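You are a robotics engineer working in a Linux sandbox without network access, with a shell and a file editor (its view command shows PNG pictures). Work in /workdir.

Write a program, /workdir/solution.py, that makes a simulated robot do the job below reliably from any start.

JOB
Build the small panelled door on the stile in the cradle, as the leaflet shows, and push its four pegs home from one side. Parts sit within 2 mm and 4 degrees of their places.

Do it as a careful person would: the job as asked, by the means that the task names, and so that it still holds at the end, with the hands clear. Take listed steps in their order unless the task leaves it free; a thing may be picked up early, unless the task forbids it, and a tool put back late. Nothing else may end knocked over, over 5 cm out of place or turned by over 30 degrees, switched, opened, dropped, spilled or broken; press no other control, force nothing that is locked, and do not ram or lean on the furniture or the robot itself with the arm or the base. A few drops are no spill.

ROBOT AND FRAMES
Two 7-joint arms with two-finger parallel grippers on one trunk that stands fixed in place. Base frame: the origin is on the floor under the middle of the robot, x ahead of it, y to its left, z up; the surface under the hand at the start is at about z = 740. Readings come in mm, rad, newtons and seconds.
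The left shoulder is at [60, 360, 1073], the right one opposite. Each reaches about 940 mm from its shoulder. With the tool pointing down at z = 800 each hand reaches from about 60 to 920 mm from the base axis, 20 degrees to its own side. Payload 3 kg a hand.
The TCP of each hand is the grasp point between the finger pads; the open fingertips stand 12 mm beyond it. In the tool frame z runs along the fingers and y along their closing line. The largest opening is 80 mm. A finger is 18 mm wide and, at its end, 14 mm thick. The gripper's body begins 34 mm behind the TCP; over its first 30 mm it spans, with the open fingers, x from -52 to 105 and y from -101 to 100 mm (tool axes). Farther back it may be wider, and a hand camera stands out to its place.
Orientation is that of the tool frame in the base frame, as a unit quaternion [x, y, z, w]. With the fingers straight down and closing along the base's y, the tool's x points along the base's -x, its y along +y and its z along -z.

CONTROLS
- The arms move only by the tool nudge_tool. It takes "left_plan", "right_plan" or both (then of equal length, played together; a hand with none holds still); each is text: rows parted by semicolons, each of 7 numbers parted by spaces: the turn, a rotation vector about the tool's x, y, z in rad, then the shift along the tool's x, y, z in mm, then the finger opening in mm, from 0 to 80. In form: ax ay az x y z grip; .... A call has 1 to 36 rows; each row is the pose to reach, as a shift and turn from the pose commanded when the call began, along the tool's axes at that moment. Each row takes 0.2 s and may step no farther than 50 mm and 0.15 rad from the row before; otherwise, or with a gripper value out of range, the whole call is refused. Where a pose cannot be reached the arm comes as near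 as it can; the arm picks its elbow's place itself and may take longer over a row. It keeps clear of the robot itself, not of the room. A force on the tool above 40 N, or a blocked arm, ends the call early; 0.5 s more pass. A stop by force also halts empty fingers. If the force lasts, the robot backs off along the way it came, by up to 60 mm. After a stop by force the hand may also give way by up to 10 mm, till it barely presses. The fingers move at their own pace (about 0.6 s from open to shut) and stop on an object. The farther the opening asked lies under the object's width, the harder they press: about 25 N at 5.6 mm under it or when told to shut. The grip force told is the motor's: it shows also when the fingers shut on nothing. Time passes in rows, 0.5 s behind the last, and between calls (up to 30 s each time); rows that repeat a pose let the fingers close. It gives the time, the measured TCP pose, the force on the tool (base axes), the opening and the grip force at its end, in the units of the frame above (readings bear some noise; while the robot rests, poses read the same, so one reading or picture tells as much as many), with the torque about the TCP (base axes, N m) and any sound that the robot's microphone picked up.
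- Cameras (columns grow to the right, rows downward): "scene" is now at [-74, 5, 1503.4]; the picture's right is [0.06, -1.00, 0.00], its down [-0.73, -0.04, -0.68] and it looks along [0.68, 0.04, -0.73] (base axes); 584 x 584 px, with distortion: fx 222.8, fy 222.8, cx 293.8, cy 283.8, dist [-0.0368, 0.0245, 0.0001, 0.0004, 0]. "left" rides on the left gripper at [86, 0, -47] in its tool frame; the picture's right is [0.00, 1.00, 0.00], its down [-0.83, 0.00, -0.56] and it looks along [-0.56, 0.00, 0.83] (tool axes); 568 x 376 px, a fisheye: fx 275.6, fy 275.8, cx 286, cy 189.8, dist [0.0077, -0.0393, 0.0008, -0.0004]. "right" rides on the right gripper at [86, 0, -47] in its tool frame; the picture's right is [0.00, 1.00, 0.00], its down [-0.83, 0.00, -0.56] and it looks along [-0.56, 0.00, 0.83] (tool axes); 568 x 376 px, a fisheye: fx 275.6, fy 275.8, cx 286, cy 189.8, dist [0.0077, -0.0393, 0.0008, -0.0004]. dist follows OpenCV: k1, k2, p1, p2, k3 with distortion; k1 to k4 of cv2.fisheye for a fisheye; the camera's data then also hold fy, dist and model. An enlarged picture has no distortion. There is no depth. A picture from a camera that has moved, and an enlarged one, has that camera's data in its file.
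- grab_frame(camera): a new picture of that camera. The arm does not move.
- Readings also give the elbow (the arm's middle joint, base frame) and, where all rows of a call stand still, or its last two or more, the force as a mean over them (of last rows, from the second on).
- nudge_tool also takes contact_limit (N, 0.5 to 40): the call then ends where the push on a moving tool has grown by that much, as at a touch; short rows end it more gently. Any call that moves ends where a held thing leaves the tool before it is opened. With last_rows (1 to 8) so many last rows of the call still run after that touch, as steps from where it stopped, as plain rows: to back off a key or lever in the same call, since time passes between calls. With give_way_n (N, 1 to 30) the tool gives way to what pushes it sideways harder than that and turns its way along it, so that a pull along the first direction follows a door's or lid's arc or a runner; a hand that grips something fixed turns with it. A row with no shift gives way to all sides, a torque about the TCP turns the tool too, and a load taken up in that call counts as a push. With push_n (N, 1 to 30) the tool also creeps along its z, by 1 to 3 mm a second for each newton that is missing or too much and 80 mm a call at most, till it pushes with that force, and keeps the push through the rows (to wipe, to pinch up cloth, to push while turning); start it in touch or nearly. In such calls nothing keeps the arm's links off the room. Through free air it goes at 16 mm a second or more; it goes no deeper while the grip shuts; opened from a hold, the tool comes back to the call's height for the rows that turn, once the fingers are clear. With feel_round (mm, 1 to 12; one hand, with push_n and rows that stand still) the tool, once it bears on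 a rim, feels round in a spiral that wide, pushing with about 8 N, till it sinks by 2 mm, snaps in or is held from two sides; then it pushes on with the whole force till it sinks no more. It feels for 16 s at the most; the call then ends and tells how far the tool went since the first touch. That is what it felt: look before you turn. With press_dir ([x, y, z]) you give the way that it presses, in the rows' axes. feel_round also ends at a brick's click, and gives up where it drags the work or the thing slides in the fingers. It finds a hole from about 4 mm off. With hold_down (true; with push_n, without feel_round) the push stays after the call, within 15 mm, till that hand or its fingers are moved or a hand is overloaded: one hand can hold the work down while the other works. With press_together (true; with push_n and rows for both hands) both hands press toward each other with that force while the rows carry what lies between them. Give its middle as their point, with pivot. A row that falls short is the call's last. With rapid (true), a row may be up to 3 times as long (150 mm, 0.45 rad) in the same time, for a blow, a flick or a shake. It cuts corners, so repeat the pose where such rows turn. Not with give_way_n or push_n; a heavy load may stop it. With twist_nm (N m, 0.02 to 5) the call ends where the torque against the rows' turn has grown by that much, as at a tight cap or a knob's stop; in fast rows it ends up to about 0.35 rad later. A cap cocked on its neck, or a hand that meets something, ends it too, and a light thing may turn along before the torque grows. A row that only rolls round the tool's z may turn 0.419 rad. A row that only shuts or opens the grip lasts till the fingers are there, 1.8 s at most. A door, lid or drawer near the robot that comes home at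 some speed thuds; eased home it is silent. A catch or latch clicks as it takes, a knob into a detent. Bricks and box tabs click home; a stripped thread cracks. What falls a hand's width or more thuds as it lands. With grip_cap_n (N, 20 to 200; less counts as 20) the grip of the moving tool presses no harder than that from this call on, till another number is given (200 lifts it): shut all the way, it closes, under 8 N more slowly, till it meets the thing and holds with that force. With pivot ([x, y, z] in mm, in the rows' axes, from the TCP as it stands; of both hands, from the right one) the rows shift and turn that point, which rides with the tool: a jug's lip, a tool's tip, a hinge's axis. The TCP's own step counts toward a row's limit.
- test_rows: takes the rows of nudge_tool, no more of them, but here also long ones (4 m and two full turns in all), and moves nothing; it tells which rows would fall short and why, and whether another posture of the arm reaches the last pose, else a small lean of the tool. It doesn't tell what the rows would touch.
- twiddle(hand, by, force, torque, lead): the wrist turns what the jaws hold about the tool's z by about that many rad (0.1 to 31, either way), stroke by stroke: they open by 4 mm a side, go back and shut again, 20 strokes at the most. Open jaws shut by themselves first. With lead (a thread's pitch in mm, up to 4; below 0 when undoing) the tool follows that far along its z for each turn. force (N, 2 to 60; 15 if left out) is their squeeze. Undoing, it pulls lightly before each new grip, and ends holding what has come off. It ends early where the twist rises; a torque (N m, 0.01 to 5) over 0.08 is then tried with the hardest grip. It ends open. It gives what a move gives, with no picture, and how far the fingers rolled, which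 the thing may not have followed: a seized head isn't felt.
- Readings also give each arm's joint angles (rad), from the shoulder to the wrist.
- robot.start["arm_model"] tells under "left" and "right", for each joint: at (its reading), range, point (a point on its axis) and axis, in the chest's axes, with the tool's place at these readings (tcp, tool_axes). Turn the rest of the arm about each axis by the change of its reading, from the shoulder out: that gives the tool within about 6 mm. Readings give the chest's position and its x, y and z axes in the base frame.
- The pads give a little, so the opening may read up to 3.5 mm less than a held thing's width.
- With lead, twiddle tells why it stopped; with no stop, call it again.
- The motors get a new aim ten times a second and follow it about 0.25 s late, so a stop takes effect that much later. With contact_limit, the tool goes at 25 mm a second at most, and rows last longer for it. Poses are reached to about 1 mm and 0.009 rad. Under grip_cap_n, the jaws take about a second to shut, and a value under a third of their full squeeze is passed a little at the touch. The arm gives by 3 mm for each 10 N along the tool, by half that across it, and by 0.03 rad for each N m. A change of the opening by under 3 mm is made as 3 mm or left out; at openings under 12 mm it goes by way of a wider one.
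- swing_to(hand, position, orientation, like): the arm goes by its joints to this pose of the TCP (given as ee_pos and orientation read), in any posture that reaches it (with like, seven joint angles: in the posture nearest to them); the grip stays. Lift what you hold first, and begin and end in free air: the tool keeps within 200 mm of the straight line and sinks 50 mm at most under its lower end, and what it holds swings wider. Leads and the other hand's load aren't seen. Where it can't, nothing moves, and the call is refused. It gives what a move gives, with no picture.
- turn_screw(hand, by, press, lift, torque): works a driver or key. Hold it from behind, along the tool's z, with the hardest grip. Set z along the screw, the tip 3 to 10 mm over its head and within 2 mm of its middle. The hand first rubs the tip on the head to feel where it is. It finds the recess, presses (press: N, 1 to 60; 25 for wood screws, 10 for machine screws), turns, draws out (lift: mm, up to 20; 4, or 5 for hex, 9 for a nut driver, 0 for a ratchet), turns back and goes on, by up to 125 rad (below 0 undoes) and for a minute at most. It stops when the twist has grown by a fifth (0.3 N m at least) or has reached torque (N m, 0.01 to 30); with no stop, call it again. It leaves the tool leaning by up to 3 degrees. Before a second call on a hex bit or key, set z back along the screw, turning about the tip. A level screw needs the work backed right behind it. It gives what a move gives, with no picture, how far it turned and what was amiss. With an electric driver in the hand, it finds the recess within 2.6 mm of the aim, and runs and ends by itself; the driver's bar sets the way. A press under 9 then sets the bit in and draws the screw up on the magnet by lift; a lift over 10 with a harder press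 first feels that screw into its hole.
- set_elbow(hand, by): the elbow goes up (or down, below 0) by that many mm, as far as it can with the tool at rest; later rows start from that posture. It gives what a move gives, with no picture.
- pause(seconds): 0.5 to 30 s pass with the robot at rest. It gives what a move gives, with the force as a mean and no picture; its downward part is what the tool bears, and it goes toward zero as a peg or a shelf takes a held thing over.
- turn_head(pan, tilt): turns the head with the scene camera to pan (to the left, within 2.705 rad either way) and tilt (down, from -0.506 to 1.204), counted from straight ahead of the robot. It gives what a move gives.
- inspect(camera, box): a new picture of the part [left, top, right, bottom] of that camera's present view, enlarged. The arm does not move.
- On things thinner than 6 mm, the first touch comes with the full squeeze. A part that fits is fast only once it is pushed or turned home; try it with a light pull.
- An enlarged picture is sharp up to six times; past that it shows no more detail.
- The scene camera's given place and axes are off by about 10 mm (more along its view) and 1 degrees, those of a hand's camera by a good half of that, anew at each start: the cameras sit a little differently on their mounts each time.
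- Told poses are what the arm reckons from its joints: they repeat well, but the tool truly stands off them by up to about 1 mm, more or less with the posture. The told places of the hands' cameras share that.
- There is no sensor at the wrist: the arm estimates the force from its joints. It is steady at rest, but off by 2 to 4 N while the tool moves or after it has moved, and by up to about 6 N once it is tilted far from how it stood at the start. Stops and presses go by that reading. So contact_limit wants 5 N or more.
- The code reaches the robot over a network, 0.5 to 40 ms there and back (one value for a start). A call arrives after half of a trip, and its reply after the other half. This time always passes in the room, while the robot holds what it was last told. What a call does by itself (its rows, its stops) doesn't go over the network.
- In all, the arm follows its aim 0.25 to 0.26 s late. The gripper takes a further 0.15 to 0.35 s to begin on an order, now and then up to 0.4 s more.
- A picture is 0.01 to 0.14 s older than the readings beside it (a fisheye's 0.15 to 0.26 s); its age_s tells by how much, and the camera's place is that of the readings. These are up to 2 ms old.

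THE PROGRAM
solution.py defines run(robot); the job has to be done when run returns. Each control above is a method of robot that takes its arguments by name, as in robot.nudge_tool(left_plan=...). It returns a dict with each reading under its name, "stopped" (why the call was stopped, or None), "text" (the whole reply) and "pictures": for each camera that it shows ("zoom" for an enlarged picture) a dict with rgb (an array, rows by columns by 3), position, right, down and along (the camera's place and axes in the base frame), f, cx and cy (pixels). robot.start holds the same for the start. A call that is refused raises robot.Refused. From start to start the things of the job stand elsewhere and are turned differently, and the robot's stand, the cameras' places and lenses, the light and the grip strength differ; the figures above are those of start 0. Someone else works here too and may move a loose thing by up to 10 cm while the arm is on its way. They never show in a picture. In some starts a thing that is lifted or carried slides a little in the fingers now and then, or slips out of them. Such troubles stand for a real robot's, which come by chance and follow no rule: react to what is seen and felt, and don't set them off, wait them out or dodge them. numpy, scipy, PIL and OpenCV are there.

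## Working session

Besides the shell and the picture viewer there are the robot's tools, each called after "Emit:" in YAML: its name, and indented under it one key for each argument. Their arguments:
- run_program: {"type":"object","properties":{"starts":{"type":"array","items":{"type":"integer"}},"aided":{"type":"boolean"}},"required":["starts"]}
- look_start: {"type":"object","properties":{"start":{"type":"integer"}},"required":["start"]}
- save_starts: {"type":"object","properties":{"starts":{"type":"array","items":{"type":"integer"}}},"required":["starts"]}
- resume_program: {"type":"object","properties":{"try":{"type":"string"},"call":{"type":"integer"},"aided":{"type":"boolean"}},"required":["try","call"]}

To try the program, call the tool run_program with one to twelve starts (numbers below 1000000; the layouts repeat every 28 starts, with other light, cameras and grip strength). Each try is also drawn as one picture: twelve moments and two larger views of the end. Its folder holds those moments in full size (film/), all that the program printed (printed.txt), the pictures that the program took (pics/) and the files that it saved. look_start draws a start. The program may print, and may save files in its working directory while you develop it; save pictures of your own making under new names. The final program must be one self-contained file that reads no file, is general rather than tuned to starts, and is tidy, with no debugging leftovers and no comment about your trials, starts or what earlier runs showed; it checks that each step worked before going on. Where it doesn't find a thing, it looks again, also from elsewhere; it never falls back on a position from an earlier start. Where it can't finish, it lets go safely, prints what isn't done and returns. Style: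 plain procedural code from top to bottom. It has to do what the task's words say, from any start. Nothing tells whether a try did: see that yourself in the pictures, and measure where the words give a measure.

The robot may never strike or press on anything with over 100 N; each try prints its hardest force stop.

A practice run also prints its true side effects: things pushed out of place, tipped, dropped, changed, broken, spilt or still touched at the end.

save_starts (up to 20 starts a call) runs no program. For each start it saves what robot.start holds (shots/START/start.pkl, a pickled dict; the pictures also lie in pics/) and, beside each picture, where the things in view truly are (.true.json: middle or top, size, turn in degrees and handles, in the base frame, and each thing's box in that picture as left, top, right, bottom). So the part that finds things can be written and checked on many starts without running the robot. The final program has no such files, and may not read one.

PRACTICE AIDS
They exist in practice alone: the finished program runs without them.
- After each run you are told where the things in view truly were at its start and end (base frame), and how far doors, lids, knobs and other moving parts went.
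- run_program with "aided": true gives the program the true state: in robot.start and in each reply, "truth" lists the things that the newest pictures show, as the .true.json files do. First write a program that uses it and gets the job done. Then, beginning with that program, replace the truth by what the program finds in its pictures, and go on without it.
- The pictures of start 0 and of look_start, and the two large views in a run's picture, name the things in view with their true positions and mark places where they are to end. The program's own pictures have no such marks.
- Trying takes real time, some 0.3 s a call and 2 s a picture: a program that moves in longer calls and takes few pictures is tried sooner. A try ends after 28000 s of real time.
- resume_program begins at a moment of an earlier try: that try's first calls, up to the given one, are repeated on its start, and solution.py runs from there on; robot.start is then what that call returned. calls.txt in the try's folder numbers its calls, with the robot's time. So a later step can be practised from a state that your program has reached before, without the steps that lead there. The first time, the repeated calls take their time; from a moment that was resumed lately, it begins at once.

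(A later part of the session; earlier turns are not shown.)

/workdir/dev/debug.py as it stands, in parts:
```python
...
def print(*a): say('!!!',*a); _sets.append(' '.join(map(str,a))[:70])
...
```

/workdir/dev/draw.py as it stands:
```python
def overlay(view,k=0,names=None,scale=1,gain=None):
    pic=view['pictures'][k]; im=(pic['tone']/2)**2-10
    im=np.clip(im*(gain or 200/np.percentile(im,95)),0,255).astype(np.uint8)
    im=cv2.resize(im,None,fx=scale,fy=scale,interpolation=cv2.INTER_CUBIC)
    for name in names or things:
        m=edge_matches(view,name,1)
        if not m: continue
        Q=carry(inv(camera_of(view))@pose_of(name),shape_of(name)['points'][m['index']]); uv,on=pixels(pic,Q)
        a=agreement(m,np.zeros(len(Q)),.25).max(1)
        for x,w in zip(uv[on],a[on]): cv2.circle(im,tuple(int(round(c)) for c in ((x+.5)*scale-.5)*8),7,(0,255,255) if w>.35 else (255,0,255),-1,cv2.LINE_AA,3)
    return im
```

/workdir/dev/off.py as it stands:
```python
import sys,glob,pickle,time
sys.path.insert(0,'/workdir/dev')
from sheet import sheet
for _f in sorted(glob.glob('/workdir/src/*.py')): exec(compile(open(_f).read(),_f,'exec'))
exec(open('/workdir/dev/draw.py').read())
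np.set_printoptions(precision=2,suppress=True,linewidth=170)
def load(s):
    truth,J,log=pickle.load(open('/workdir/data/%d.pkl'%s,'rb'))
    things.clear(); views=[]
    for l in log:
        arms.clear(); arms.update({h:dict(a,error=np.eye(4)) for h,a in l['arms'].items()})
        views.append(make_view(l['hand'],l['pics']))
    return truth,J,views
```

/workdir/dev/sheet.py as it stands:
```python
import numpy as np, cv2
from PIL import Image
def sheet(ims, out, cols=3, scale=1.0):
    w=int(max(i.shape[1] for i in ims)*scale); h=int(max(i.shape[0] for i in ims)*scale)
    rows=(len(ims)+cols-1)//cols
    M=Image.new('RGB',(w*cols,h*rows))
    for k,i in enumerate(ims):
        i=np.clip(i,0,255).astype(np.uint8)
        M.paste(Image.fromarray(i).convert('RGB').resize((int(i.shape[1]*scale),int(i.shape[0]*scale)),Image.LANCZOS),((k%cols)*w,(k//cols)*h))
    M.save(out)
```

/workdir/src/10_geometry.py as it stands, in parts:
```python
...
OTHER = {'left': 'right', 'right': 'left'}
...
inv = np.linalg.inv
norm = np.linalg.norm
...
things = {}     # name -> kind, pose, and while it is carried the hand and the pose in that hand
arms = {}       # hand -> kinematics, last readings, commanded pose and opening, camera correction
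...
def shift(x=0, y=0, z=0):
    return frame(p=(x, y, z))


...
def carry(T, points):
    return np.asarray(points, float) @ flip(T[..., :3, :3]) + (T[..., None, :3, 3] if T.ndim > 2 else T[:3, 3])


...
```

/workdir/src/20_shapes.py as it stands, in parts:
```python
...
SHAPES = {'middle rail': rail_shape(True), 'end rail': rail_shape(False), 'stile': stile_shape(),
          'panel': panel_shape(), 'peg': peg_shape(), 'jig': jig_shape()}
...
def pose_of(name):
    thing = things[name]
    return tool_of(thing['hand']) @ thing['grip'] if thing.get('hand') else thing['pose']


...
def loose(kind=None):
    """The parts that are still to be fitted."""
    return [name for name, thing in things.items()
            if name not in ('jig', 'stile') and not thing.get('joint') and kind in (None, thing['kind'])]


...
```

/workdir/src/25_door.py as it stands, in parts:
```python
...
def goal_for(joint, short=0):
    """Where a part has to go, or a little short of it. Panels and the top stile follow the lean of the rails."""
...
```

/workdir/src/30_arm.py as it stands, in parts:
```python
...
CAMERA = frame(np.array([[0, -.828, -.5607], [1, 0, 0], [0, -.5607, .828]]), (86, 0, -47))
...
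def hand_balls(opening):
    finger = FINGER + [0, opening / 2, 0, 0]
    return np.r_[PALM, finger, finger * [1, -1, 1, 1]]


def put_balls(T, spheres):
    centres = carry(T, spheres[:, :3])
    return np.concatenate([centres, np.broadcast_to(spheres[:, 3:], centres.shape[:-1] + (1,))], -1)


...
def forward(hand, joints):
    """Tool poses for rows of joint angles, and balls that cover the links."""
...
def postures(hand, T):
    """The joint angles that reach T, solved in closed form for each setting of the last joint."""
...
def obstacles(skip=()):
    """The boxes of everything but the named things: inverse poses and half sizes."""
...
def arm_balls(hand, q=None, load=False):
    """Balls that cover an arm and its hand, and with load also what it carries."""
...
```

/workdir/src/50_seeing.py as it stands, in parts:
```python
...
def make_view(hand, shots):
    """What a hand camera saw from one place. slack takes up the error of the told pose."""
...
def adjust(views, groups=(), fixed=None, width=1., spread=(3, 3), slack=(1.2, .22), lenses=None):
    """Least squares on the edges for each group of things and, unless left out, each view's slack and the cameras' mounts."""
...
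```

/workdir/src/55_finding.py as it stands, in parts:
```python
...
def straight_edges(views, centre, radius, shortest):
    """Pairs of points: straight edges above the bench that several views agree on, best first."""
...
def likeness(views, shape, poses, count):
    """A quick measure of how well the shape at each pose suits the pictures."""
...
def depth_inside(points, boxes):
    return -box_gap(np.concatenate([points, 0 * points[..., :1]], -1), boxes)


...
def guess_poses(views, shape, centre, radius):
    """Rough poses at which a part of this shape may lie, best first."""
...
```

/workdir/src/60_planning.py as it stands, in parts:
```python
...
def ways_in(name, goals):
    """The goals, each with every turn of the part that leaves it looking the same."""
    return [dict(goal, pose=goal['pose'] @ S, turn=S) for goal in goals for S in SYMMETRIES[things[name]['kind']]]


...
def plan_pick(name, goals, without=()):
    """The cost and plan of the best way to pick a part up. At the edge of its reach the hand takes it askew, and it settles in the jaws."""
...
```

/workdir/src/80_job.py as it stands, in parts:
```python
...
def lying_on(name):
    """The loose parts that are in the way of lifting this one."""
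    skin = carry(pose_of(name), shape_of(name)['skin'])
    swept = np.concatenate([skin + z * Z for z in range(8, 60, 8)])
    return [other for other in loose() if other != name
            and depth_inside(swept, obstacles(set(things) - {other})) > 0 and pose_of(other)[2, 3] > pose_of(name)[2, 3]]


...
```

Emit:
run_program:
  starts: [4,9,10,11,12,13,34,35]

```text
start 4: the program ran to its end; ended at 894 s after 782 calls; force stops 0; side effects: none; picture: runs/019_start4/film.png
truly, at the start (base frame, mm): end rail middle [829.0, 360.0, 763.0], turned 43.0 degrees; end rail middle [763.0, 166.0, 775.0], turned 151.0 degrees; middle rail middle [804.0, 303.0, 763.0], turned 27.0 degrees; raised panel middle [820.0, -310.0, 812.0], turned -90.0 degrees; raised panel middle [895.0, -310.0, 812.0], turned -90.0 degrees; grooved stile middle [672.0, -10.0, 772.0], turned -90.0 degrees; door peg middle [723.0, -255.0, 792.0], turned -90.0 degrees; door peg middle [723.0, -295.0, 792.0], turned -90.0 degrees; door peg middle [723.0, -335.0, 792.0], turned -90.0 degrees; door peg middle [723.0, -375.0, 792.0], turned -90.0 degrees; grooved stile middle [790.0, -21.0, 796.0], turned -90.0 degrees
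truly, at the end (base frame, mm): end rail middle [790.0, -146.0, 868.0], turned 90.0 degrees; end rail middle [790.0, 106.0, 868.0], turned -90.0 degrees; middle rail middle [790.0, -20.0, 868.0], turned 90.0 degrees; raised panel middle [790.0, -83.0, 868.0], turned -90.0 degrees; raised panel middle [790.0, 43.0, 868.0], turned -90.0 degrees; grooved stile middle [790.0, -20.0, 940.0], turned 90.0 degrees; door peg middle [782.0, 106.0, 801.0], turned -89.0 degrees; door peg middle [782.0, -146.0, 801.0], turned -90.0 degrees; door peg middle [782.0, 107.0, 935.0], turned -90.0 degrees; door peg middle [781.0, -146.0, 935.0], turned -88.0 degrees; grooved stile middle [790.0, -20.0, 796.0], turned -90.0 degrees
fitted 10 proud [0.6, 0.0, 1.3, 0.7, 0.1, 0.3, 0.9, 0.7, 0.2, 0.0] ['the door is built and pegged'] 1

start 9: the program ran to its end; ended at 102 s after 100 calls; force stops 0; side effects: none; picture: runs/019_start9/film.png
truly, at the start (base frame, mm): end rail middle [844.0, 324.0, 763.0], turned -166.0 degrees; end rail middle [753.0, 423.0, 759.0], turned 102.0 degrees; middle rail middle [793.0, 262.0, 763.0], turned -17.0 degrees; raised panel middle [820.0, -310.0, 812.0], turned -90.0 degrees; raised panel middle [895.0, -310.0, 812.0], turned -90.0 degrees; grooved stile middle [672.0, -10.0, 772.0], turned -90.0 degrees; door peg middle [723.0, -255.0, 792.0], turned -90.0 degrees; door peg middle [723.0, -295.0, 792.0], turned -90.0 degrees; door peg middle [723.0, -335.0, 792.0], turned -90.0 degrees; door peg middle [723.0, -375.0, 792.0], turned -90.0 degrees; grooved stile middle [790.0, -20.0, 796.0], turned -90.0 degrees; door jig board middle [790.0, -20.0, 772.0], turned -90.0 degrees
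truly, at the end (base frame, mm): end rail middle [844.0, 324.0, 763.0], turned -166.0 degrees; end rail middle [753.0, 423.0, 759.0], turned 102.0 degrees; middle rail middle [793.0, 262.0, 763.0], turned -17.0 degrees; raised panel middle [820.0, -310.0, 812.0], turned -90.0 degrees; raised panel middle [895.0, -310.0, 812.0], turned -90.0 degrees; grooved stile middle [672.0, -10.0, 772.0], turned -90.0 degrees; door peg middle [723.0, -255.0, 792.0], turned -90.0 degrees; door peg middle [723.0, -295.0, 792.0], turned -90.0 degrees; door peg middle [723.0, -335.0, 792.0], turned -90.0 degrees; door peg middle [723.0, -375.0, 792.0], turned -90.0 degrees; grooved stile middle [790.0, -20.0, 796.0], turned -90.0 degrees
fitted 0 proud [] ['there is no grip on the middle rail', 'there is no grip on the middle rail', 'there is no grip on the middle rail', 'there is no grip on the middle rail', 'not in place: middle rail, left end rail, right end rail, left panel, '] 5

start 10: the program ran to its end; ended at 873 s after 781 calls; force stops 0; side effects: none; picture: runs/019_start10/film.png
truly, at the start (base frame, mm): end rail middle [856.0, 325.0, 781.0], turned 94.0 degrees; end rail middle [702.0, 361.0, 791.0], turned 96.0 degrees; middle rail middle [820.0, 302.0, 763.0], turned -7.0 degrees; raised panel middle [820.0, -310.0, 812.0], turned -90.0 degrees; raised panel middle [895.0, -310.0, 812.0], turned -90.0 degrees; grooved stile middle [672.0, -10.0, 772.0], turned -90.0 degrees; door peg middle [723.0, -255.0, 792.0], turned -90.0 degrees; door peg middle [723.0, -295.0, 792.0], turned -90.0 degrees; door peg middle [723.0, -335.0, 792.0], turned -90.0 degrees; door peg middle [723.0, -375.0, 792.0], turned -90.0 degrees; grooved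 stile middle [790.0, -20.0, 796.0], turned -90.0 degrees
truly, at the end (base frame, mm): end rail middle [790.0, 106.0, 868.0], turned -90.0 degrees; end rail middle [790.0, -147.0, 868.0], turned 90.0 degrees; middle rail middle [790.0, -21.0, 868.0], turned -90.0 degrees; raised panel middle [790.0, -84.0, 868.0], turned -90.0 degrees; raised panel middle [790.0, 42.0, 868.0], turned 90.0 degrees; grooved stile middle [790.0, -21.0, 940.0], turned 90.0 degrees; door peg middle [782.0, -146.0, 801.0], turned -90.0 degrees; door peg middle [782.0, 106.0, 801.0], turned -89.0 degrees; door peg middle [782.0, 105.0, 935.0], turned -85.0 degrees; door peg middle [782.0, -146.0, 935.0], turned -95.0 degrees; grooved stile middle [790.0, -20.0, 796.0], turned -90.0 degrees
fitted 10 proud [0.7, 0.0, 0.2, 0.6, 1.0, 0.9, 0.6, 0.3, 0.0, 0.1] ['the door is built and pegged'] 1

start 11: the program ran to its end; ended at 799 s after 739 calls; force stops 0; side effects: none; picture: runs/019_start11/film.png
truly, at the start (base frame, mm): end rail middle [858.0, 248.0, 763.0], turned 25.0 degrees; end rail middle [729.0, 219.0, 795.0], turned -58.0 degrees; middle rail middle [769.0, 393.0, 763.0], turned 1.0 degrees; raised panel middle [820.0, -310.0, 812.0], turned -90.0 degrees; raised panel middle [895.0, -310.0, 812.0], turned -90.0 degrees; grooved stile middle [672.0, -10.0, 772.0], turned -90.0 degrees; door peg middle [723.0, -255.0, 792.0], turned -90.0 degrees; door peg middle [723.0, -295.0, 792.0], turned -90.0 degrees; door peg middle [723.0, -335.0, 792.0], turned -90.0 degrees; door peg middle [723.0, -375.0, 792.0], turned -90.0 degrees; grooved stile middle [790.0, -20.0, 796.0], turned -90.0 degrees
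truly, at the end (base frame, mm): end rail middle [790.0, 105.0, 868.0], turned -90.0 degrees; end rail middle [791.0, -147.0, 868.0], turned 90.0 degrees; middle rail middle [790.0, -21.0, 868.0], turned -90.0 degrees; raised panel middle [790.0, -85.0, 868.0], turned -90.0 degrees; raised panel middle [790.0, 42.0, 868.0], turned 90.0 degrees; grooved stile middle [791.0, -21.0, 940.0], turned 90.0 degrees; door peg middle [782.0, -146.0, 801.0], turned -90.0 degrees; door peg middle [782.0, 106.0, 801.0], turned -89.0 degrees; door peg middle [783.0, -146.0, 935.0], turned -95.0 degrees; door peg middle [782.0, 106.0, 935.0], turned -88.0 degrees; grooved stile middle [790.0, -21.0, 796.0], turned -90.0 degrees
fitted 10 proud [0.6, 0.1, 0.8, 0.8, 0.3, 0.8, 0.8, 0.7, 0.0, 0.0] ['the door is built and pegged'] 1

start 12: the program ran to its end; ended at 988 s after 865 calls; force stops 0; side effects: none; picture: runs/019_start12/film.png
truly, at the start (base frame, mm): end rail middle [863.0, 385.0, 763.0], turned -77.0 degrees; end rail middle [808.0, 213.0, 763.0], turned 35.0 degrees; middle rail middle [838.0, 322.0, 763.0], turned 105.0 degrees; raised panel middle [820.0, -310.0, 812.0], turned -90.0 degrees; raised panel middle [895.0, -310.0, 812.0], turned -90.0 degrees; grooved stile middle [672.0, -10.0, 772.0], turned -90.0 degrees; door peg middle [723.0, -255.0, 792.0], turned -90.0 degrees; door peg middle [723.0, -295.0, 792.0], turned -90.0 degrees; door peg middle [723.0, -335.0, 792.0], turned -90.0 degrees; door peg middle [723.0, -375.0, 792.0], turned -90.0 degrees; grooved stile middle [790.0, -20.0, 796.0], turned -90.0 degrees; plywood panel middle [530.0, -900.0, 812.0], turned -88.0 degrees
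truly, at the end (base frame, mm): end rail middle [797.0, -145.0, 868.0], turned 89.0 degrees; end rail middle [802.0, 107.0, 868.0], turned -91.0 degrees; middle rail middle [799.0, -19.0, 868.0], turned -91.0 degrees; raised panel middle [798.0, -82.0, 868.0], turned -91.0 degrees; raised panel middle [800.0, 45.0, 868.0], turned 89.0 degrees; grooved stile middle [799.0, -18.0, 940.0], turned 89.0 degrees; door peg middle [789.0, -145.0, 801.0], turned -91.0 degrees; door peg middle [793.0, 107.0, 801.0], turned -74.0 degrees; door peg middle [794.0, 108.0, 935.0], turned -92.0 degrees; door peg middle [789.0, -144.0, 935.0], turned -93.0 degrees; grooved stile middle [799.0, -19.0, 796.0], turned -91.0 degrees
truly, parts that move: veneer press wheel turns from 0 (shut) to 1500 (open) degrees: 0 at the start, 0 to 0 on the way, 0 at the end; veneer press platen slides from 0 (shut) to 50 (open) mm: 0 at the start, 0 to 0 on the way, 0 at the end
fitted 10 proud [0.8, 0.0, 1.3, 0.6, 0.4, 0.3, 0.9, 0.1, 0.6, 0.2] ['the left arm stopped on its way: stopped (left hand): the held thing l', 'the rail 3 slipped out of the jaws', 'the door is built and pegged'] 3

start 13: the program ran to its end; ended at 959 s after 769 calls; force stops 0; side effects: none; picture: runs/019_start13/film.png
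truly, at the start (base frame, mm): end rail middle [813.0, 453.0, 763.0], turned -45.0 degrees; end rail middle [776.0, 293.0, 782.0], turned -11.0 degrees; middle rail middle [856.0, 370.0, 763.0], turned 138.0 degrees; raised panel middle [820.0, -210.0, 812.0], turned -90.0 degrees; raised panel middle [895.0, -210.0, 812.0], turned -90.0 degrees; grooved stile middle [672.0, 90.0, 772.0], turned -90.0 degrees; door peg middle [723.0, -155.0, 792.0], turned -90.0 degrees; door peg middle [723.0, -195.0, 792.0], turned -90.0 degrees; door peg middle [723.0, -235.0, 792.0], turned -90.0 degrees; door peg middle [723.0, -275.0, 792.0], turned -90.0 degrees; grooved stile middle [790.0, 80.0, 796.0], turned -90.0 degrees; door jig board middle [790.0, 80.0, 772.0], turned -90.0 degrees
truly, at the end (base frame, mm): end rail middle [790.0, 205.0, 868.0], turned -89.0 degrees; end rail middle [790.0, -47.0, 868.0], turned 90.0 degrees; middle rail middle [790.0, 79.0, 868.0], turned -91.0 degrees; raised panel middle [790.0, 16.0, 868.0], turned -90.0 degrees; raised panel middle [548.0, 413.0, 747.0], turned -180.0 degrees; grooved stile middle [672.0, 90.0, 772.0], turned -90.0 degrees; door peg middle [723.0, -155.0, 792.0], turned -94.0 degrees; door peg middle [723.0, -195.0, 792.0], turned -94.0 degrees; door peg middle [723.0, -235.0, 792.0], turned -94.0 degrees; door peg middle [723.0, -275.0, 792.0], turned -94.0 degrees; grooved stile middle [790.0, 79.0, 796.0], turned -90.0 degrees
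fitted 4 proud [1.7, 0.2, 0.2, 0.3] ['the rail 3 is not where it was', 'the far panel would not go in', 'the far panel would not go in', 'the far panel would not go in', 'the far panel would not go in', 'not in place: left panel, right panel, top stile, lower left peg, lowe'] 7

start 34: the program ran to its end; ended at 754 s after 603 calls; force stops 0; side effects: none; picture: runs/019_start34/film.png
truly, at the start (base frame, mm): end rail middle [805.0, 291.0, 763.0], turned -180.0 degrees; end rail middle [873.0, 110.0, 763.0], turned 92.0 degrees; middle rail middle [717.0, 155.0, 795.0], turned 96.0 degrees; raised panel middle [820.0, -410.0, 812.0], turned -90.0 degrees; raised panel middle [895.0, -410.0, 812.0], turned -90.0 degrees; grooved stile middle [672.0, -110.0, 772.0], turned -90.0 degrees; door peg middle [723.0, -355.0, 792.0], turned -90.0 degrees; door peg middle [723.0, -395.0, 792.0], turned -90.0 degrees; door peg middle [723.0, -435.0, 792.0], turned -90.0 degrees; door peg middle [723.0, -475.0, 792.0], turned -90.0 degrees; grooved stile middle [790.0, -120.0, 796.0], turned -90.0 degrees
truly, at the end (base frame, mm): end rail middle [790.0, -246.0, 868.0], turned 90.0 degrees; end rail middle [790.0, 6.0, 868.0], turned -90.0 degrees; middle rail middle [790.0, -121.0, 868.0], turned -91.0 degrees; raised panel middle [548.0, -455.0, 747.0], turned 180.0 degrees; raised panel middle [895.0, -410.0, 812.0], turned -90.0 degrees; grooved stile middle [672.0, -110.0, 772.0], turned -90.0 degrees; door peg middle [723.0, -355.0, 792.0], turned -90.0 degrees; door peg middle [723.0, -395.0, 792.0], turned -90.0 degrees; door peg middle [723.0, -435.0, 792.0], turned -90.0 degrees; door peg middle [723.0, -475.0, 792.0],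 turned -90.0 degrees; grooved stile middle [790.0, -120.0, 796.0], turned -90.0 degrees
fitted 3 proud [0.2, 0.2, 0.0] ['the near panel would not go in', 'the near panel would not go in', 'the near panel would not go in', 'the near panel would not go in', 'not in place: left panel, right panel, top stile, lower left peg, lowe'] 5

start 35: the program ran to its end; ended at 940 s after 714 calls; force stops 0; side effects: none; picture: runs/019_start35/film.png
truly, at the start (base frame, mm): end rail middle [760.0, 441.0, 793.0], turned 124.0 degrees; end rail middle [852.0, 361.0, 763.0], turned 6.0 degrees; middle rail middle [794.0, 429.0, 763.0], turned 13.0 degrees; raised panel middle [820.0, -210.0, 812.0], turned -90.0 degrees; raised panel middle [895.0, -210.0, 812.0], turned -90.0 degrees; grooved stile middle [672.0, 90.0, 772.0], turned -90.0 degrees; door peg middle [723.0, -155.0, 792.0], turned -90.0 degrees; door peg middle [723.0, -195.0, 792.0], turned -90.0 degrees; door peg middle [723.0, -235.0, 792.0], turned -90.0 degrees; door peg middle [723.0, -275.0, 792.0], turned -90.0 degrees; grooved stile middle [790.0, 80.0, 796.0], turned -90.0 degrees; door jig board middle [790.0, 80.0, 772.0], turned -90.0 degrees
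truly, at the end (base frame, mm): end rail middle [790.0, 206.0, 868.0], turned -90.0 degrees; end rail middle [790.0, -47.0, 868.0], turned 90.0 degrees; middle rail middle [790.0, 80.0, 868.0], turned 89.0 degrees; raised panel middle [790.0, 16.0, 868.0], turned -90.0 degrees; raised panel middle [547.0, 414.0, 747.0], turned -180.0 degrees; grooved stile middle [672.0, 90.0, 772.0], turned -90.0 degrees; door peg middle [723.0, -155.0, 792.0], turned -90.0 degrees; door peg middle [723.0, -195.0, 792.0], turned -90.0 degrees; door peg middle [723.0, -235.0, 792.0], turned -90.0 degrees; door peg middle [723.0, -275.0, 792.0], turned -90.0 degrees; grooved stile middle [790.0, 80.0, 796.0], turned -90.0 degrees
fitted 4 proud [0.9, 0.1, 0.2, 0.2] ['the far panel would not go in', 'the far panel would not go in', 'the far panel would not go in', 'the far panel would not go in', 'not in place: left panel, top stile, lower left peg, lower right peg, '] 5
```

```bash
cd /workdir/runs; grep -e 'SEATED' 019_start34/log.txt | cut -c1-150; grep -A26 'insert near panel' 019_start34/log.txt | head -24 | cut -c1-200; for s in 13 35; do grep -e 'SEATED' 019_start$s/log.txt | cut -c1-150;  grep -A9 'insert far panel' 019_start$s/log.txt | head -9 | cut -c1-200; done; grep push 019_start13/log.txt 019_start35/log.txt | cut -c1-120 | tail -22
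```

```text
[ 225 119] SEATED rail 2 middle rail [0.17 0.02 0.1 ] jig [ 789.48 -120.86  740.13   -0.03]
[ 359 198] SEATED rail 1 right end rail [0.2  0.59 0.52] jig [ 789.18 -120.6   740.13   -0.01]
[ 442 251] SEATED rail 3 left end rail [-0.04  0.14  0.25] jig [ 789.1  -120.32  740.12    0.  ]
[ 469 270] insert near panel right panel right short 0 z [-0. -0. -1.]
[ 484 281]  refit v20 near panel score 0.61 n [243, 474] moved [-0.6  0.2  0.3 -0.4  0.  -0.2] at [ 788.7 -183.3 1043.1] views [0.72 0.57] [0.1 0.6] gap 13.4
[ 497 290]  refit v21 near panel score 0.65 n [242, 546] moved [ 0.4  0.1 -0.1 -0.   0.1 -0. ] at [ 789.4 -183.6 1012.4] views [0.71 0.57] [0.3 0.7] gap 13.4
[ 524 293]    TEXT nudge_tool right hand out of reach, approached as far as the arm can: row 21 (row 21: the arm would meet the other arm; short by 4.0 mm and 0.0 rad)
[ 524 293]  push right asked 147.6 went 75.7 limit 8 False F [-1.1 -0.4 -0.4]
[ 526 294]    TEXT nudge_tool right hand out of reach, approached as far as the arm can: row 2 (row 2: the arm would meet the other arm; short by 3.0 mm and 0.0 rad)
[ 526 294]  push right asked 77.5 went -0.0 limit 22 False F [-1.  -0.2 -0.5]
[ 547 303]  refit v22 near panel score 0.68 n [243, 477] moved [-0.1 -0.5  0.1 -0.  -0.1 -0. ] at [ 790.6 -184.6 1016. ] views [0.73 0.57] [0.7 0.5] gap 13.4
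[ 559 312]  refit v23 near panel score 0.66 n [242, 548] moved [ 0.1 -0.3 -0.   0.  -0.1  0. ] at [ 789.6 -183.3 1012.4] views [0.73 0.58] [0.6 0.7] gap 13.4
[ 576 315]    TEXT nudge_tool right hand out of reach, approached as far as the arm can: row 21 (row 21: the arm would meet the other arm; short by 4.0 mm and 0.0 rad)
[ 576 315]  push right asked 147.9 went 77.3 limit 8 False F [-1.1 -0.1 -0.4]
[ 577 316]    TEXT nudge_tool right hand out of reach, approached as far as the arm can: row 3 (row 3: the arm would meet the other arm; short by 4.0 mm and 0.0 rad)
[ 577 316]  push right asked 76.2 went -0.1 limit 22 False F [-1.1 -0.3 -0.5]
[ 593 325]  refit v24 near panel score 0.67 n [242, 475] moved [ 0.1 -0.   0.  -0.   0.1  0. ] at [ 790.1 -183.6 1015.7] views [0.73 0.58] [0.6 0.5] gap 13.4
[ 603 334]  refit v25 near panel score 0.66 n [242, 547] moved [-0.1 -0.2 -0.   0.  -0.  -0. ] at [ 790.  -183.6 1012.5] views [0.73 0.58] [0.6 0.4] gap 13.4
[ 621 337]    TEXT nudge_tool right hand out of reach, approached as far as the arm can: row 21 (row 21: the arm would meet the other arm; short by 4.0 mm and 0.0 rad)
[ 621 337]  push right asked 148.0 went 76.2 limit 8 False F [ 0.5 -2.1  0.4]
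[ 622 338]    TEXT nudge_tool right hand out of reach, approached as far as the arm can: row 2 (row 2: the arm would meet the other arm; short by 3.0 mm and 0.0 rad)
[ 622 338]  push right asked 77.4 went -0.1 limit 22 False F [ 0.5 -1.9  0.6]
[ 629 339] !!! the near panel would not go in
[ 629 339] --- step
[ 630 340]  gap right 13.4
[ 633 343]  refit v26 near panel score 0.79 n [246] moved [-0.3 -0.  -0.1  0.3 -0.   0.2] at [ 790.3 -183.9 1015.5] views [0.71] [0.8] gap 13.4
[ 643 349] insert near panel right panel right short 0 z [ 0.  0. -1.]
[ 290 172] SEATED rail 2 middle rail [0.16 0.42 0.22] jig [789.58  79.54 740.    -0.01]
[ 385 237] SEATED rail 1 right end rail [0.2  0.39 0.31] jig [789.82  79.47 739.99  -0.02]
[ 540 350] SEATED rail 3 left end rail [0.35 0.44 0.21] jig [789.83  79.12 739.97   0.01]
[ 639 403] SEATED near panel right panel [1.67 1.15 0.86] jig [790.2   79.36 739.98  -0.02]
[ 708 450] insert far panel left panel left short 0 z [ 0.01 -0.01 -1.  ]
[ 722 461]  refit v35 far panel score 0.65 n [287, 479] moved [-0.2  0.7  0.5  0.1 -0.2  0.2] at [ 790.3  142.8 1042.9] views [0.73 0.67] [0.9 1.1] gap 13.6
[ 735 470]  refit v36 far panel score 0.66 n [289, 500] moved [ 0.1 -0.4 -0.1 -0.1 -0.  -0. ] at [ 790.6  142.4 1012. ] views [0.73 0.67] [1.1 1.1] gap 13.6
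[ 763 473]    TEXT nudge_tool left hand out of reach, approached as far as the arm can: row 27 (row 27: the arm would meet the other arm; short by 3.0 mm and 0.0 rad)
[ 763 473]  push left asked 148.4 went 86.9 limit 8 False F [-0.6  1.6 -1.5]
[ 765 474]    TEXT nudge_tool left hand out of reach, approached as far as the arm can: row 3 (row 3: the arm would meet the other arm; short by 4.0 mm and 0.0 rad)
[ 765 474]  push left asked 67.2 went -0.2 limit 22 False F [-0.6  1.6 -1.4]
[ 786 483]  refit v37 far panel score 0.65 n [286, 551] moved [ 0.1 -0.3 -0.2 -0.1  0.   0.1] at [ 789.9  141.3 1014.7] views [0.73 0.65] [1. 1.] gap 13.6
[ 799 492]  refit v38 far panel score 0.65 n [287, 551] moved [ 0.   0.2 -0.2  0.1  0.1 -0. ] at [ 790.   142.3 1013.4] views [0.72 0.65] [0.8 1.2] gap 13.6
[ 309 177] SEATED rail 3 middle rail [0.16 0.25 0.14] jig [790.35  79.43 739.87   0.01]
[ 389 231] SEATED rail 2 right end rail [0.24 0.24 0.12] jig [790.58  79.7  739.84   0.01]
[ 481 293] SEATED rail 1 left end rail [0.07 0.35 0.06] jig [790.05  79.52 739.8    0.  ]
[ 578 347] SEATED near panel right panel [0.91 0.44 0.84] jig [790.14  79.25 739.8   -0.  ]
[ 650 394] insert far panel left panel left short 0 z [ 0.  0. -1.]
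[ 664 405]  refit v33 far panel score 0.63 n [292, 474] moved [ 0.2 -0.6 -0.3  0.5  0.   0.3] at [ 790.7  142.1 1042. ] views [0.74 0.63] [0.6 0.2] gap 14.0
[ 676 414]  refit v34 far panel score 0.62 n [297, 551] moved [ 0.1  0.1 -0.3 -0.  -0.  -0. ] at [ 789.8  141.9 1011.8] views [0.75 0.63] [0.7 0.2] gap 14.0
[ 701 417]    TEXT nudge_tool left hand out of reach, approached as far as the arm can: row 25 (row 25: the arm would meet the other arm; short by 4.0 mm and 0.0 rad)
[ 701 417]  push left asked 148.0 went 82.2 limit 8 False F [-0.2  1.1  0.7]
[ 703 418]    TEXT nudge_tool left hand out of reach, approached as far as the arm can: row 2 (row 2: the arm would meet the other arm; short by 3.0 mm and 0.0 rad)
[ 703 418]  push left asked 71.5 went 0.0 limit 22 False F [-0.3  1.   0.6]
[ 722 427]  refit v35 far panel score 0.64 n [294, 477] moved [-0.2 -0.1  0.4  0.1  0.   0.1] at [ 790.8  142.8 1015.5] views [0.75 0.63] [0.6 0.3] gap 14.0
[ 734 436]  refit v36 far panel score 0.63 n [296, 551] moved [ 0.2  0.1 -0.   0.  -0.  -0. ] at [ 789.9  142.2 1012.1] views [0.75 0.64] [0.5 0.3] gap 14.0
019_start35/log.txt:[ 762 440]  push left asked 70.6 went -0.1 limit 22 False F [0.6 1.  0.4]
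019_start35/log.txt:[ 827 461]  push left asked 148.6 went 83.2 limit 8 False F [1.3 0.6 0.1]
019_start35/log.txt:[ 829 462]  push left asked 71.0 went 0.1 limit 22 False F [1.3 0.6 0. ]
019_start35/log.txt:[ 934 497]  push left asked 148.7 went 93.4 limit 8 False F [0.6 1.3 0. ]
019_start35/log.txt:[ 936 498]  push left asked 60.8 went -0.0 limit 22 False F [0.5 1.4 0. ]
019_start35/log.txt:[1004 520]  push left asked 148.9 went 95.9 limit 8 False F [1.2 0.4 0.8]
019_start35/log.txt:[1007 521]  push left asked 58.6 went 0.0 limit 22 False F [1.3 0.4 0.7]
019_start35/log.txt:[1077 543]  push left asked 147.7 went 96.0 limit 8 False F [-0.1  0.5  0.2]
019_start35/log.txt:[1080 544]  push left asked 57.3 went 0.0 limit 22 False F [0.  0.5 0.4]
019_start35/log.txt:[1169 579]  push left asked 147.7 went 85.9 limit 8 False F [ 0.2 -0.4  0. ]
019_start35/log.txt:[1171 580]  push left asked 67.4 went -0.1 limit 22 False F [ 0.3 -0.4  0.1]
019_start35/log.txt:[1232 601]  push left asked 147.7 went 86.7 limit 8 False F [0.1 0.8 0.3]
019_start35/log.txt:[1234 602]  push left asked 66.6 went 0.0 limit 22 False F [0.1 0.7 0.4]
019_start35/log.txt:[1289 623]  push left asked 148.6 went 88.3 limit 8 False F [ 0.2 -0.2  0.7]
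019_start35/log.txt:[1291 624]  push left asked 65.8 went 0.1 limit 22 False F [ 0.3 -0.2  0.7]
019_start35/log.txt:[1371 658]  push left asked 147.7 went 86.5 limit 8 False F [-0.5  1.  -0.1]
019_start35/log.txt:[1373 659]  push left asked 66.8 went -0.1 limit 22 False F [-0.5  1.   0. ]
019_start35/log.txt:[1424 680]  push left asked 148.2 went 88.3 limit 8 False F [ 0.3  0.6 -0.3]
019_start35/log.txt:[1425 681]  push left asked 65.5 went 0.0 limit 22 False F [ 0.4  0.6 -0.2]
019_start35/log.txt:[1472 702]  push left asked 147.9 went 88.5 limit 8 False F [0.3 0.  1.1]
019_start35/log.txt:[1473 703]  push left asked 65.2 went -0.1 limit 22 False F [ 0.3 -0.1  1. ]
019_start35/log.txt:[1497 711]  push left asked 49.9 went 40.0 limit 10 False F [0.7 0.9 0.7]
```

```bash
cd /workdir; cat > /tmp/a.py <<'E'
exec(open('/workdir/dev/off.py').read())
for run,k,h,dz in (('019_start34',20,'right',76),('019_start13',35,'left',87),('019_start35',33,'left',82)):
    r=pickle.load(open('/workdir/runs/%s/refits.pkl'%run,'rb'))[k]; arms.update(r['arms']); things.clear(); things.update(r['things'])
    P=postures(h,shift(z=-dz)@arms[h]['pose']); q=P[abs(P-arms[h]['joints']).max(1).argmin()]
    a,b=arm_balls(h,q),arm_balls(OTHER[h]); D=norm(a[:,None,:3]-b[:,:3],axis=2)-a[:,None,3]-b[:,3]; i,j=np.unravel_index(D.argmin(),D.shape)
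    print(run,D.min(),i,j,a[i],b[j],'links',D[:7].min(),D[:,:7].min(),carry(inv(forward(h,q)[0]),a[i,:3]),carry(inv(arms[OTHER[h]]['pose']),b[j,:3]))
t,a=pickle.load(open('/workdir/runs/019_start9/state_99.pkl','rb')); things.clear(); things.update(t); arms.update(a)
goals=[goal_for('middle rail')]
print({n:(things[n]['kind'],lying_on(n),pose_of(n)[:3,3]) for n in loose() if 'rail' in n})
for w in ([],['rail 1'],['rail 2'],['rail 1','rail 2']): print(w,plan_pick('rail 3',ways_in('rail 3',goals),w)[0])
E
python3 /tmp/a.py; grep -e '!!!' -e 'SEATED peg' -e 'push' -e '^.\{11\}press' runs/019_start12/log.txt | tail -22 | cut -c1-150; grep -B3 -A3 'not where' runs/019_start13/log.txt | cut -c1-170;  grep -B6 -A6 'held thing' runs/019_start12/log.txt | cut -c1-170
```

```text
019_start34 -12.928940324887549 5 67 [ 683.23 -160.48 1175.9    52.  ] [ 641.18 -145.53 1164.48    7.  ] links -12.928940324887549 100.61643510159823 [ -48.69  104.82 -207.01] [-46. -10. -52.]
019_start13 -22.812579649357765 5 75 [ 683.19  119.27 1163.7    52.  ] [ 659.66   99.7  1144.37    7.  ] links -22.812579649357765 92.80928494897807 [ -44.43 -106.76 -207.  ] [-46.  10. -52.]
019_start35 -18.720267022681774 5 75 [ 680.68  125.55 1168.     52.  ] [ 660.08  100.06 1144.59    7.  ] links -18.720267022681774 105.01042124323038 [ -39.97 -108.51 -206.99] [-46.  10. -52.]
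{'rail 1': ('end rail', [], array([752.36, 422.97, 760.23])), 'rail 2': ('end rail', [], array([843.7 , 324.5 , 763.67])), 'rail 3': ('middle rail', [], array([956.95, 232.66, 774.06]))}
[] inf
['rail 1'] inf
['rail 2'] inf
['rail 1', 'rail 2'] inf
[ 927 529]  push right asked 37.5 went 33.5 limit 8 True F [2.4 0.  4.6]
[1005 585]  push right asked 29.2 went 25.9 limit 8 False F [ 1.9 -0.4  0. ]
[1016 595] SEATED peg 1 lower right peg [0.13 0.23 2.75] jig [790.56 -19.51 740.5   -0.06]
[1082 638]  push right asked 28.9 went 25.6 limit 8 False F [ 0.3 -0.4 -0.8]
[1092 648] SEATED peg 2 lower left peg [0.52 0.77 2.61] jig [790.46 -19.71 740.48  -0.07]
[1185 707]  push right asked 29.3 went 28.7 limit 8 True F [-0.4 -1.7 -2.2]
[1200 717] SEATED peg 4 upper right peg [0.8  0.37 2.54] jig [790.77 -19.76 740.45  -0.08]
[1261 759]  push right asked 29.5 went 29.6 limit 8 True F [-0.2 -0.4 -0.5]
[1271 769] SEATED peg 3 upper left peg [0.06 0.42 2.5 ] jig [790.55 -19.7  740.44  -0.07]
[1287 787] SEATED peg 2 lower left peg [1.49 0.54 2.64] jig [790.79 -19.14 740.44  -0.1 ]
[1290 791] SEATED peg 3 upper left peg [1.2  0.88 3.31] jig [790.85 -19.05 740.44  -0.1 ]
[1310 812] SEATED peg 1 lower right peg [0.6  0.66 2.77] jig [790.83 -19.43 740.43  -0.09]
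[1314 816] SEATED peg 4 upper right peg [0.87 0.28 3.28] jig [790.75 -19.63 740.43  -0.08]
[1318 820] press peg 2 1.4887848768381693
[1338 832]  push right asked 23.5 went 19.4 limit 28 True F [-6.2 -0.3  1.6]
[1345 837] SEATED peg 2 lower left peg [0.57 0.25 2.94] jig [792.65 -19.65 740.42  -0.16]
[1345 837] press peg 3 1.202464128753059
[1357 844]  push right asked 23.2 went 17.6 limit 28 True F [-11.5  -6.1   3.2]
[1366 849] SEATED peg 3 upper left peg [1.04 0.36 1.72] jig [795.64 -18.93 740.41  -0.37]
[1375 859] SEATED peg 2 lower left peg [0.39 0.46 3.29] jig [796.97 -18.39 740.41  -0.49]
[1378 863] SEATED peg 3 upper left peg [0.27 0.65 2.85] jig [797.92 -18.   740.41  -0.57]
[1381 865] !!! the door is built and pegged
[ 385 237] --- step
[ 388 239] take rail 3 end rail left w 40.0 skew 0 tcp in part [ 8.9   0.   19.22] z [ 0.18  0.19 -0.97] from None
[ 396 248]  refit v18 rail 3 score 0.16 n [280] moved [ 0.  0. -0.  0.  0.  0.] at [813.3 452.9 763.1] views [0.33] [0.4]
[ 396 248] !!! the rail 3 is not where it was
[ 396 248] --- step
[ 431 279]  pick_out rail 3 0.79 [820.97 389.74 763.23]
[ 431 279]  votes {'rail 3': ('end', [-167.0, 0.0, -123.0])}
[ 376 218] take rail 3 end rail left w 40.0 skew 0 tcp in part [-9.  0. -0.] z [ 0. -0. -1.] from None
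[ 383 226]  refit v15 rail 3 score 0.84 n [282] moved [ 0.1  0.3  0.   0.   0.  -0.1] at [807.9 213.3 763.6] views [0.63] [0.8]
[ 391 230]  gap left 39.5
[ 398 234]  refit v16 rail 3 score 0.80 n [207] moved [-0.6  0.5 -0.3  0.1  0.1 -0. ] at [807.8 213.4 823.5] views [0.5] [0.3] gap 39.5
[ 398 234]  votes {'rail 3': ('end', [-77.0, 0.0, -66.0])}
[ 405 238]    TEXT swing_to heard: thud
[ 405 238]    TEXT swing_to stopped (left hand): the held thing left the tool; the commanded pose is now the measured one
[ 405 238] !!! the left arm stopped on its way: stopped (left hand): the held thing left the tool; the commanded pose is now the measured one
[ 405 238] --- step
[ 406 239]  gap left 0.0
[ 406 239] !!! the rail 3 slipped out of the jaws
[ 406 239] --- step
[ 441 270]  pick_out rail 3 0.83 [818.91 222.55 772.63]
[ 441 270]  votes {'rail 3': ('end', [-16.0, 0.0, -296.0])}
```

```bash
cd /workdir; head -8 runs/019_start9/log.txt | cut -c1-150; cd runs/019_start9/pics; ls *.png | tr '\n' ' '; cat ../../../dev/t3.py | head -40; cat ../../../dev/draw.py
```

```text
[   0   0] --- step
[  80  70] calibrated True [789.86 -20.06 740.44   0.02   0.03  -0.02] [array([1.05, 5.32, 2.34, 0.11, 0.26, 0.11]), array([ 0.48, -4.75,  4.6 , -0.01
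[ 120  70]  pick_out rail 1 0.68 [752.39 422.95 760.38]
[ 125  70]  pick_out rail 2 0.67 [843.78 324.51 763.68]
[ 136  70]  pick_out rail 3 0.35 
[ 177  99]  pick_out rail 3 0.47 [956.79 233.05 774.23]
[ 177  99]  votes {'rail 1': ('end', [-47.0, 0.0, -6.0]), 'rail 2': ('end', [-50.0, 0.0, -33.0]), 'rail 3': ('mid', [0.0, -218.0, -57.0])}
[ 177  99] --- step
000_left.png 000_right.png 000_scene.png 004_zoom.png 007_zoom.png 011_zoom.png 012_zoom.png 013_zoom.png 014_zoom.png 015_zoom.png 020_zoom.png 021_zoom.png 022_zoom.png 023_zoom.png 024_zoom.png 029_zoom.png 030_zoom.png 031_zoom.png 032_zoom.png 033_zoom.png 037_zoom.png 038_zoom.png 039_zoom.png 040_zoom.png 041_zoom.png 048_zoom.png 049_zoom.png 050_zoom.png 051_zoom.png 052_zoom.png 056_zoom.png 057_zoom.png 058_zoom.png 059_zoom.png 060_zoom.png 065_zoom.png 066_zoom.png 067_zoom.png 068_zoom.png 069_zoom.png 074_zoom.png 075_zoom.png 076_zoom.png 077_zoom.png 078_zoom.png 082_zoom.png 083_zoom.png 084_zoom.png 085_zoom.png 086_zoom.png 089_zoom.png 090_zoom.png 091_zoom.png 093_zoom.png 094_zoom.png 099_zoom.png 100_zoom.png 101_zoom.png 102_zoom.png 103_zoom.png 106_zoom.png 107_zoom.png 108_zoom.png 109_zoom.png 110_zoom.png exec(open('/workdir/dev/off.py').read())
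def loadcal(s):
    truth,J,views=load(s)
    th,ar,sl=pickle.load(open('/workdir/data/cal%d.pkl'%s,'rb')); things.update(th)
    for h in HANDS: arms[h]['lens']=ar[h]['lens']
    for v,x in zip(views,sl): v['slack']=x
    return truth,J,views
if __name__=='__main__':
  for s in range(14):
    truth,J,views=loadcal(s); t=time.time()
    V=views[2:6]; c=carry(J,(0,340,0))
    E=straight_edges(V,c,330,26); t1=time.time()-t
    F=candidates(V,'middle rail',c,330)
    R=np.array([x['centre'] for x in truth if 'rail' in x['name']])
    print(s,len(E),sum(not is_explained(e,things) for e in E),'%.1f %.1f'%(t1,time.time()-t),' '.join('%.2f:%d(%.0f)'%(sc,norm(R-T[:3,3],axis=1).argmin(),norm(R-T[:3,3],axis=1).min()) for sc,T in F))
def overlay(view,k=0,names=None,scale=1,gain=None):
    pic=view['pictures'][k]; im=(pic['tone']/2)**2-10
    im=np.clip(im*(gain or 200/np.percentile(im,95)),0,255).astype(np.uint8)
    im=cv2.resize(im,None,fx=scale,fy=scale,interpolation=cv2.INTER_CUBIC)
    for name in names or things:
        m=edge_matches(view,name,1)
        if not m: continue
        Q=carry(inv(camera_of(view))@pose_of(name),shape_of(name)['points'][m['index']]); uv,on=pixels(pic,Q)
        a=agreement(m,np.zeros(len(Q)),.25).max(1)
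        for x,w in zip(uv[on],a[on]): cv2.circle(im,tuple(int(round(c)) for c in ((x+.5)*scale-.5)*8),7,(0,255,255) if w>.35 else (255,0,255),-1,cv2.LINE_AA,3)
    return im
```

```bash
cd /workdir; cat runs/019_start9/pics/048_zoom.json | head -c 500; cat >> dev/off.py <<'E'
import json
from PIL import Image
def shots_of(run):
    return sorted(glob.glob('/workdir/runs/%s/pics/*zoom.png'%run),key=lambda f:int(f.split('/')[-1].split('_')[0]))
def read_shot(f):
    d=json.load(open(f[:-3]+'json')); d['rgb']=np.array(Image.open(f).convert('RGB')); return d
def snap(run,k,key='refits'):
    r=pickle.load(open('/workdir/runs/%s/%s.pkl'%(run,key),'rb'))[k]; arms.update(r['arms']); things.clear(); things.update(r['things']); F=shots_of(run)
    return r,[dict(v,pictures=make_view(v['hand'],[read_shot(F[i]) for i in v['shots']])['pictures']) for v in r['views']]
def show(ims,cols,scale=1,out='/tmp/m.jpg'):
    ims=[cv2.resize(i,None,fx=scale,fy=scale,interpolation=cv2.INTER_AREA) for i in ims]; ims+=[0*ims[0]]*(-len(ims)%cols)
    Image.fromarray(np.concatenate([np.concatenate(ims[k:k+cols],1) for k in range(0,len(ims),cols)])).save(out,quality=88)
E
cat > dev/t11.py <<'E'
exec(open('/workdir/dev/off.py').read())
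run='019_start9'; t,a=pickle.load(open('/workdir/runs/%s/state_99.pkl'%run,'rb')); things.update(t); arms.update(a)
F=shots_of(run); V=[]
for k in range(22,62,5):
    v=make_view('left',[read_shot(f) for f in F[k:k+5]]); v['robot']=put_balls(v['told']@inv(CAMERA),hand_balls(80)); V.append(v)
ph=things.pop('rail 3'); adjust(V); adjust(V)
if __name__=='__main__':
    things['rail 3']=ph; show([overlay(v,0,[n for n in things if 'rail' in n]) for v in V],4,.58)
E
python3 dev/t11.py
```

```text
{"position": [621.6, 313.5, 1129.8], "right": [-0.0009, 1.0, -0.0027], "down": [0.8647, 0.0021, 0.5024], "along": [0.5024, -0.0019, -0.8647], "f": 367.8, "cx": 283.8, "cy": 375.6, "age_s": 0.16}
```

View /tmp/m.jpg

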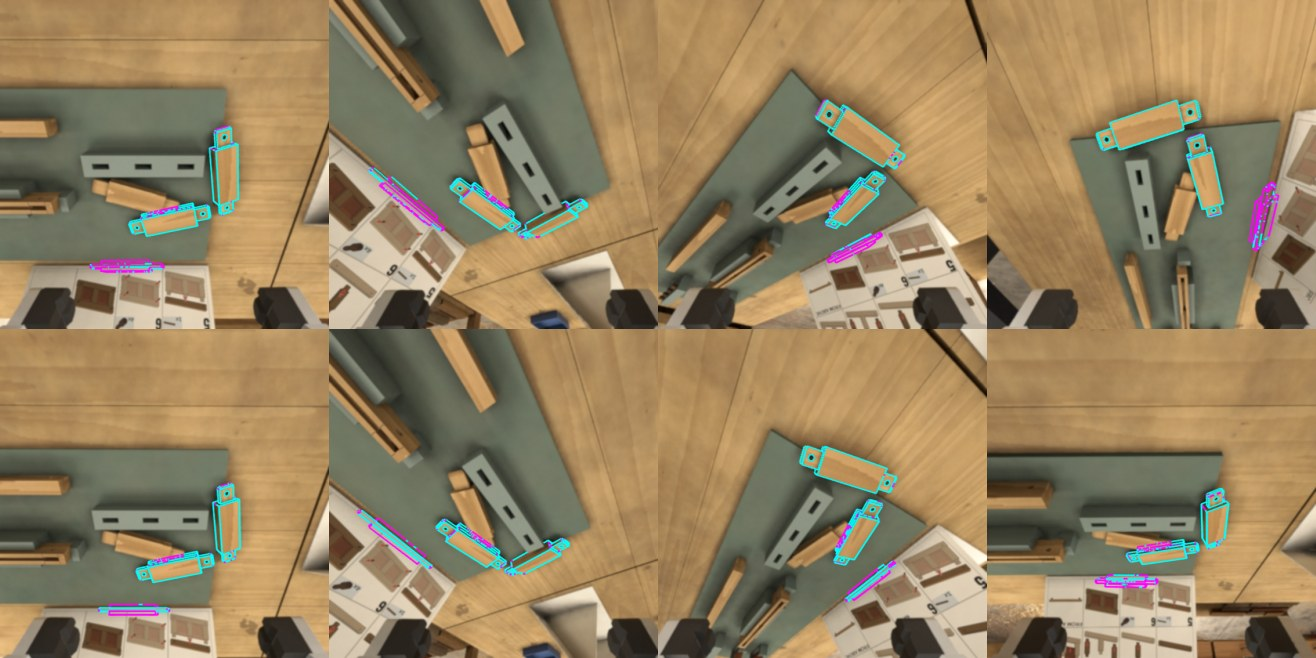

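```bash
cd /workdir; cat > /tmp/a.py <<'E'
__name__='x'; exec(open('/workdir/dev/t11.py').read())
true=pickle.load(open('/workdir/runs/017_start9/state_99.pkl','rb'))[0]['rail 3']['pose']
shape=SHAPES['middle rail']; c=carry(pose_of('jig'),(-10,330,20))
rails={n:things.pop(n) for n in ('rail 1','rail 2')}
for W in (V[:4],V[4:]):
  for known in (0,1):
    for n in rails: things.pop(n,None)
    if known: things.update(rails)
    print('true likeness',likeness(W,shape,true[None],500))
    E=straight_edges(W,c,330,21); box=(inv(true)[None],np.array([[11,20,81.]]))
    boxes=obstacles(); k=0; out=[]
    for i,e in enumerate(E):
        kn=depth_inside(e[:,None],boxes).min()>-2.5; k+=not kn
        if depth_inside(e[:,None],box).min()>-5: out.append((i,k,bool(kn),np.round(carry(inv(true),e)).tolist()))
    print(len(E),k); [print('   ',o) for o in out[:6]]
    G=guess_poses(W,shape,c,330)
    print([(i,round(float(likeness(W,shape,T[None],500)[0]),2),int(norm(T[:3,3]-true[:3,3]))) for i,T in enumerate(G) if norm(T[:3,3]-true[:3,3])<30 or i<4],len(G))
E
python3 /tmp/a.py
```

```text
true likeness [0.53]
1114 763
    (5, 3, False, [[-6.0, 22.0, 49.0], [-12.0, 20.0, -48.0]])
    (8, 5, False, [[-13.0, -21.0, -49.0], [-13.0, -22.0, 57.0]])
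    (15, 9, False, [[-12.0, 20.0, 48.0], [-12.0, 19.0, -50.0]])
    (28, 17, False, [[-12.0, 19.0, 51.0], [-6.0, 23.0, -47.0]])
    (39, 22, False, [[-10.0, 20.0, 52.0], [-10.0, 20.0, -49.0]])
    (47, 27, False, [[-11.0, -22.0, -60.0], [-15.0, -22.0, 48.0]])
[(0, 0.53, 164), (1, 0.51, 165), (2, 0.51, 164), (3, 0.5, 165), (6, 0.48, 1), (7, 0.47, 3), (8, 0.46, 2), (12, 0.41, 6), (16, 0.4, 6), (18, 0.39, 5), (19, 0.37, 5), (30, 0.3, 8)] 51
true likeness [0.53]
1114 672
    (5, 2, False, [[-6.0, 22.0, 49.0], [-12.0, 20.0, -48.0]])
    (8, 4, False, [[-13.0, -21.0, -49.0], [-13.0, -22.0, 57.0]])
    (15, 7, False, [[-12.0, 20.0, 48.0], [-12.0, 19.0, -50.0]])
    (28, 11, False, [[-12.0, 19.0, 51.0], [-6.0, 23.0, -47.0]])
    (39, 15, False, [[-10.0, 20.0, 52.0], [-10.0, 20.0, -49.0]])
    (47, 19, False, [[-11.0, -22.0, -60.0], [-15.0, -22.0, 48.0]])
[(0, 0.47, 3), (1, 0.4, 172), (2, 0.37, 9), (3, 0.37, 159), (6, 0.35, 6), (8, 0.34, 9), (14, 0.31, 9), (15, 0.31, 9), (24, 0.29, 8), (30, 0.27, 26)] 44
true likeness [0.46]
1348 961
    (10, 10, False, [[-13.0, -22.0, -48.0], [-15.0, -23.0, 55.0]])
    (14, 12, False, [[-8.0, 22.0, 50.0], [-14.0, 19.0, -47.0]])
    (15, 13, False, [[-14.0, 17.0, 49.0], [-6.0, 23.0, -46.0]])
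    (33, 23, False, [[-12.0, 19.0, 51.0], [-12.0, 18.0, -48.0]])
    (42, 28, False, [[-12.0, 19.0, 52.0], [-10.0, 20.0, -49.0]])
    (118, 76, False, [[1.0, -20.0, 56.0], [3.0, -9.0, 84.0]])
[(0, 0.5, 165), (1, 0.49, 164), (2, 0.45, 166), (3, 0.44, 188), (8, 0.42, 4), (9, 0.41, 3), (13, 0.4, 6), (14, 0.39, 3), (15, 0.39, 4), (21, 0.36, 6)] 50
true likeness [0.46]
1348 897
    (10, 10, False, [[-13.0, -22.0, -48.0], [-15.0, -23.0, 55.0]])
    (14, 12, False, [[-8.0, 22.0, 50.0], [-14.0, 19.0, -47.0]])
    (15, 13, False, [[-14.0, 17.0, 49.0], [-6.0, 23.0, -46.0]])
    (33, 20, False, [[-12.0, 19.0, 51.0], [-12.0, 18.0, -48.0]])
    (42, 25, False, [[-12.0, 19.0, 52.0], [-10.0, 20.0, -49.0]])
    (118, 59, False, [[1.0, -20.0, 56.0], [3.0, -9.0, 84.0]])
[(0, 0.5, 165), (1, 0.45, 166), (2, 0.44, 188), (3, 0.42, 172), (5, 0.39, 4), (6, 0.38, 7), (10, 0.36, 9), (12, 0.36, 6), (14, 0.35, 9), (28, 0.28, 18)] 44
```

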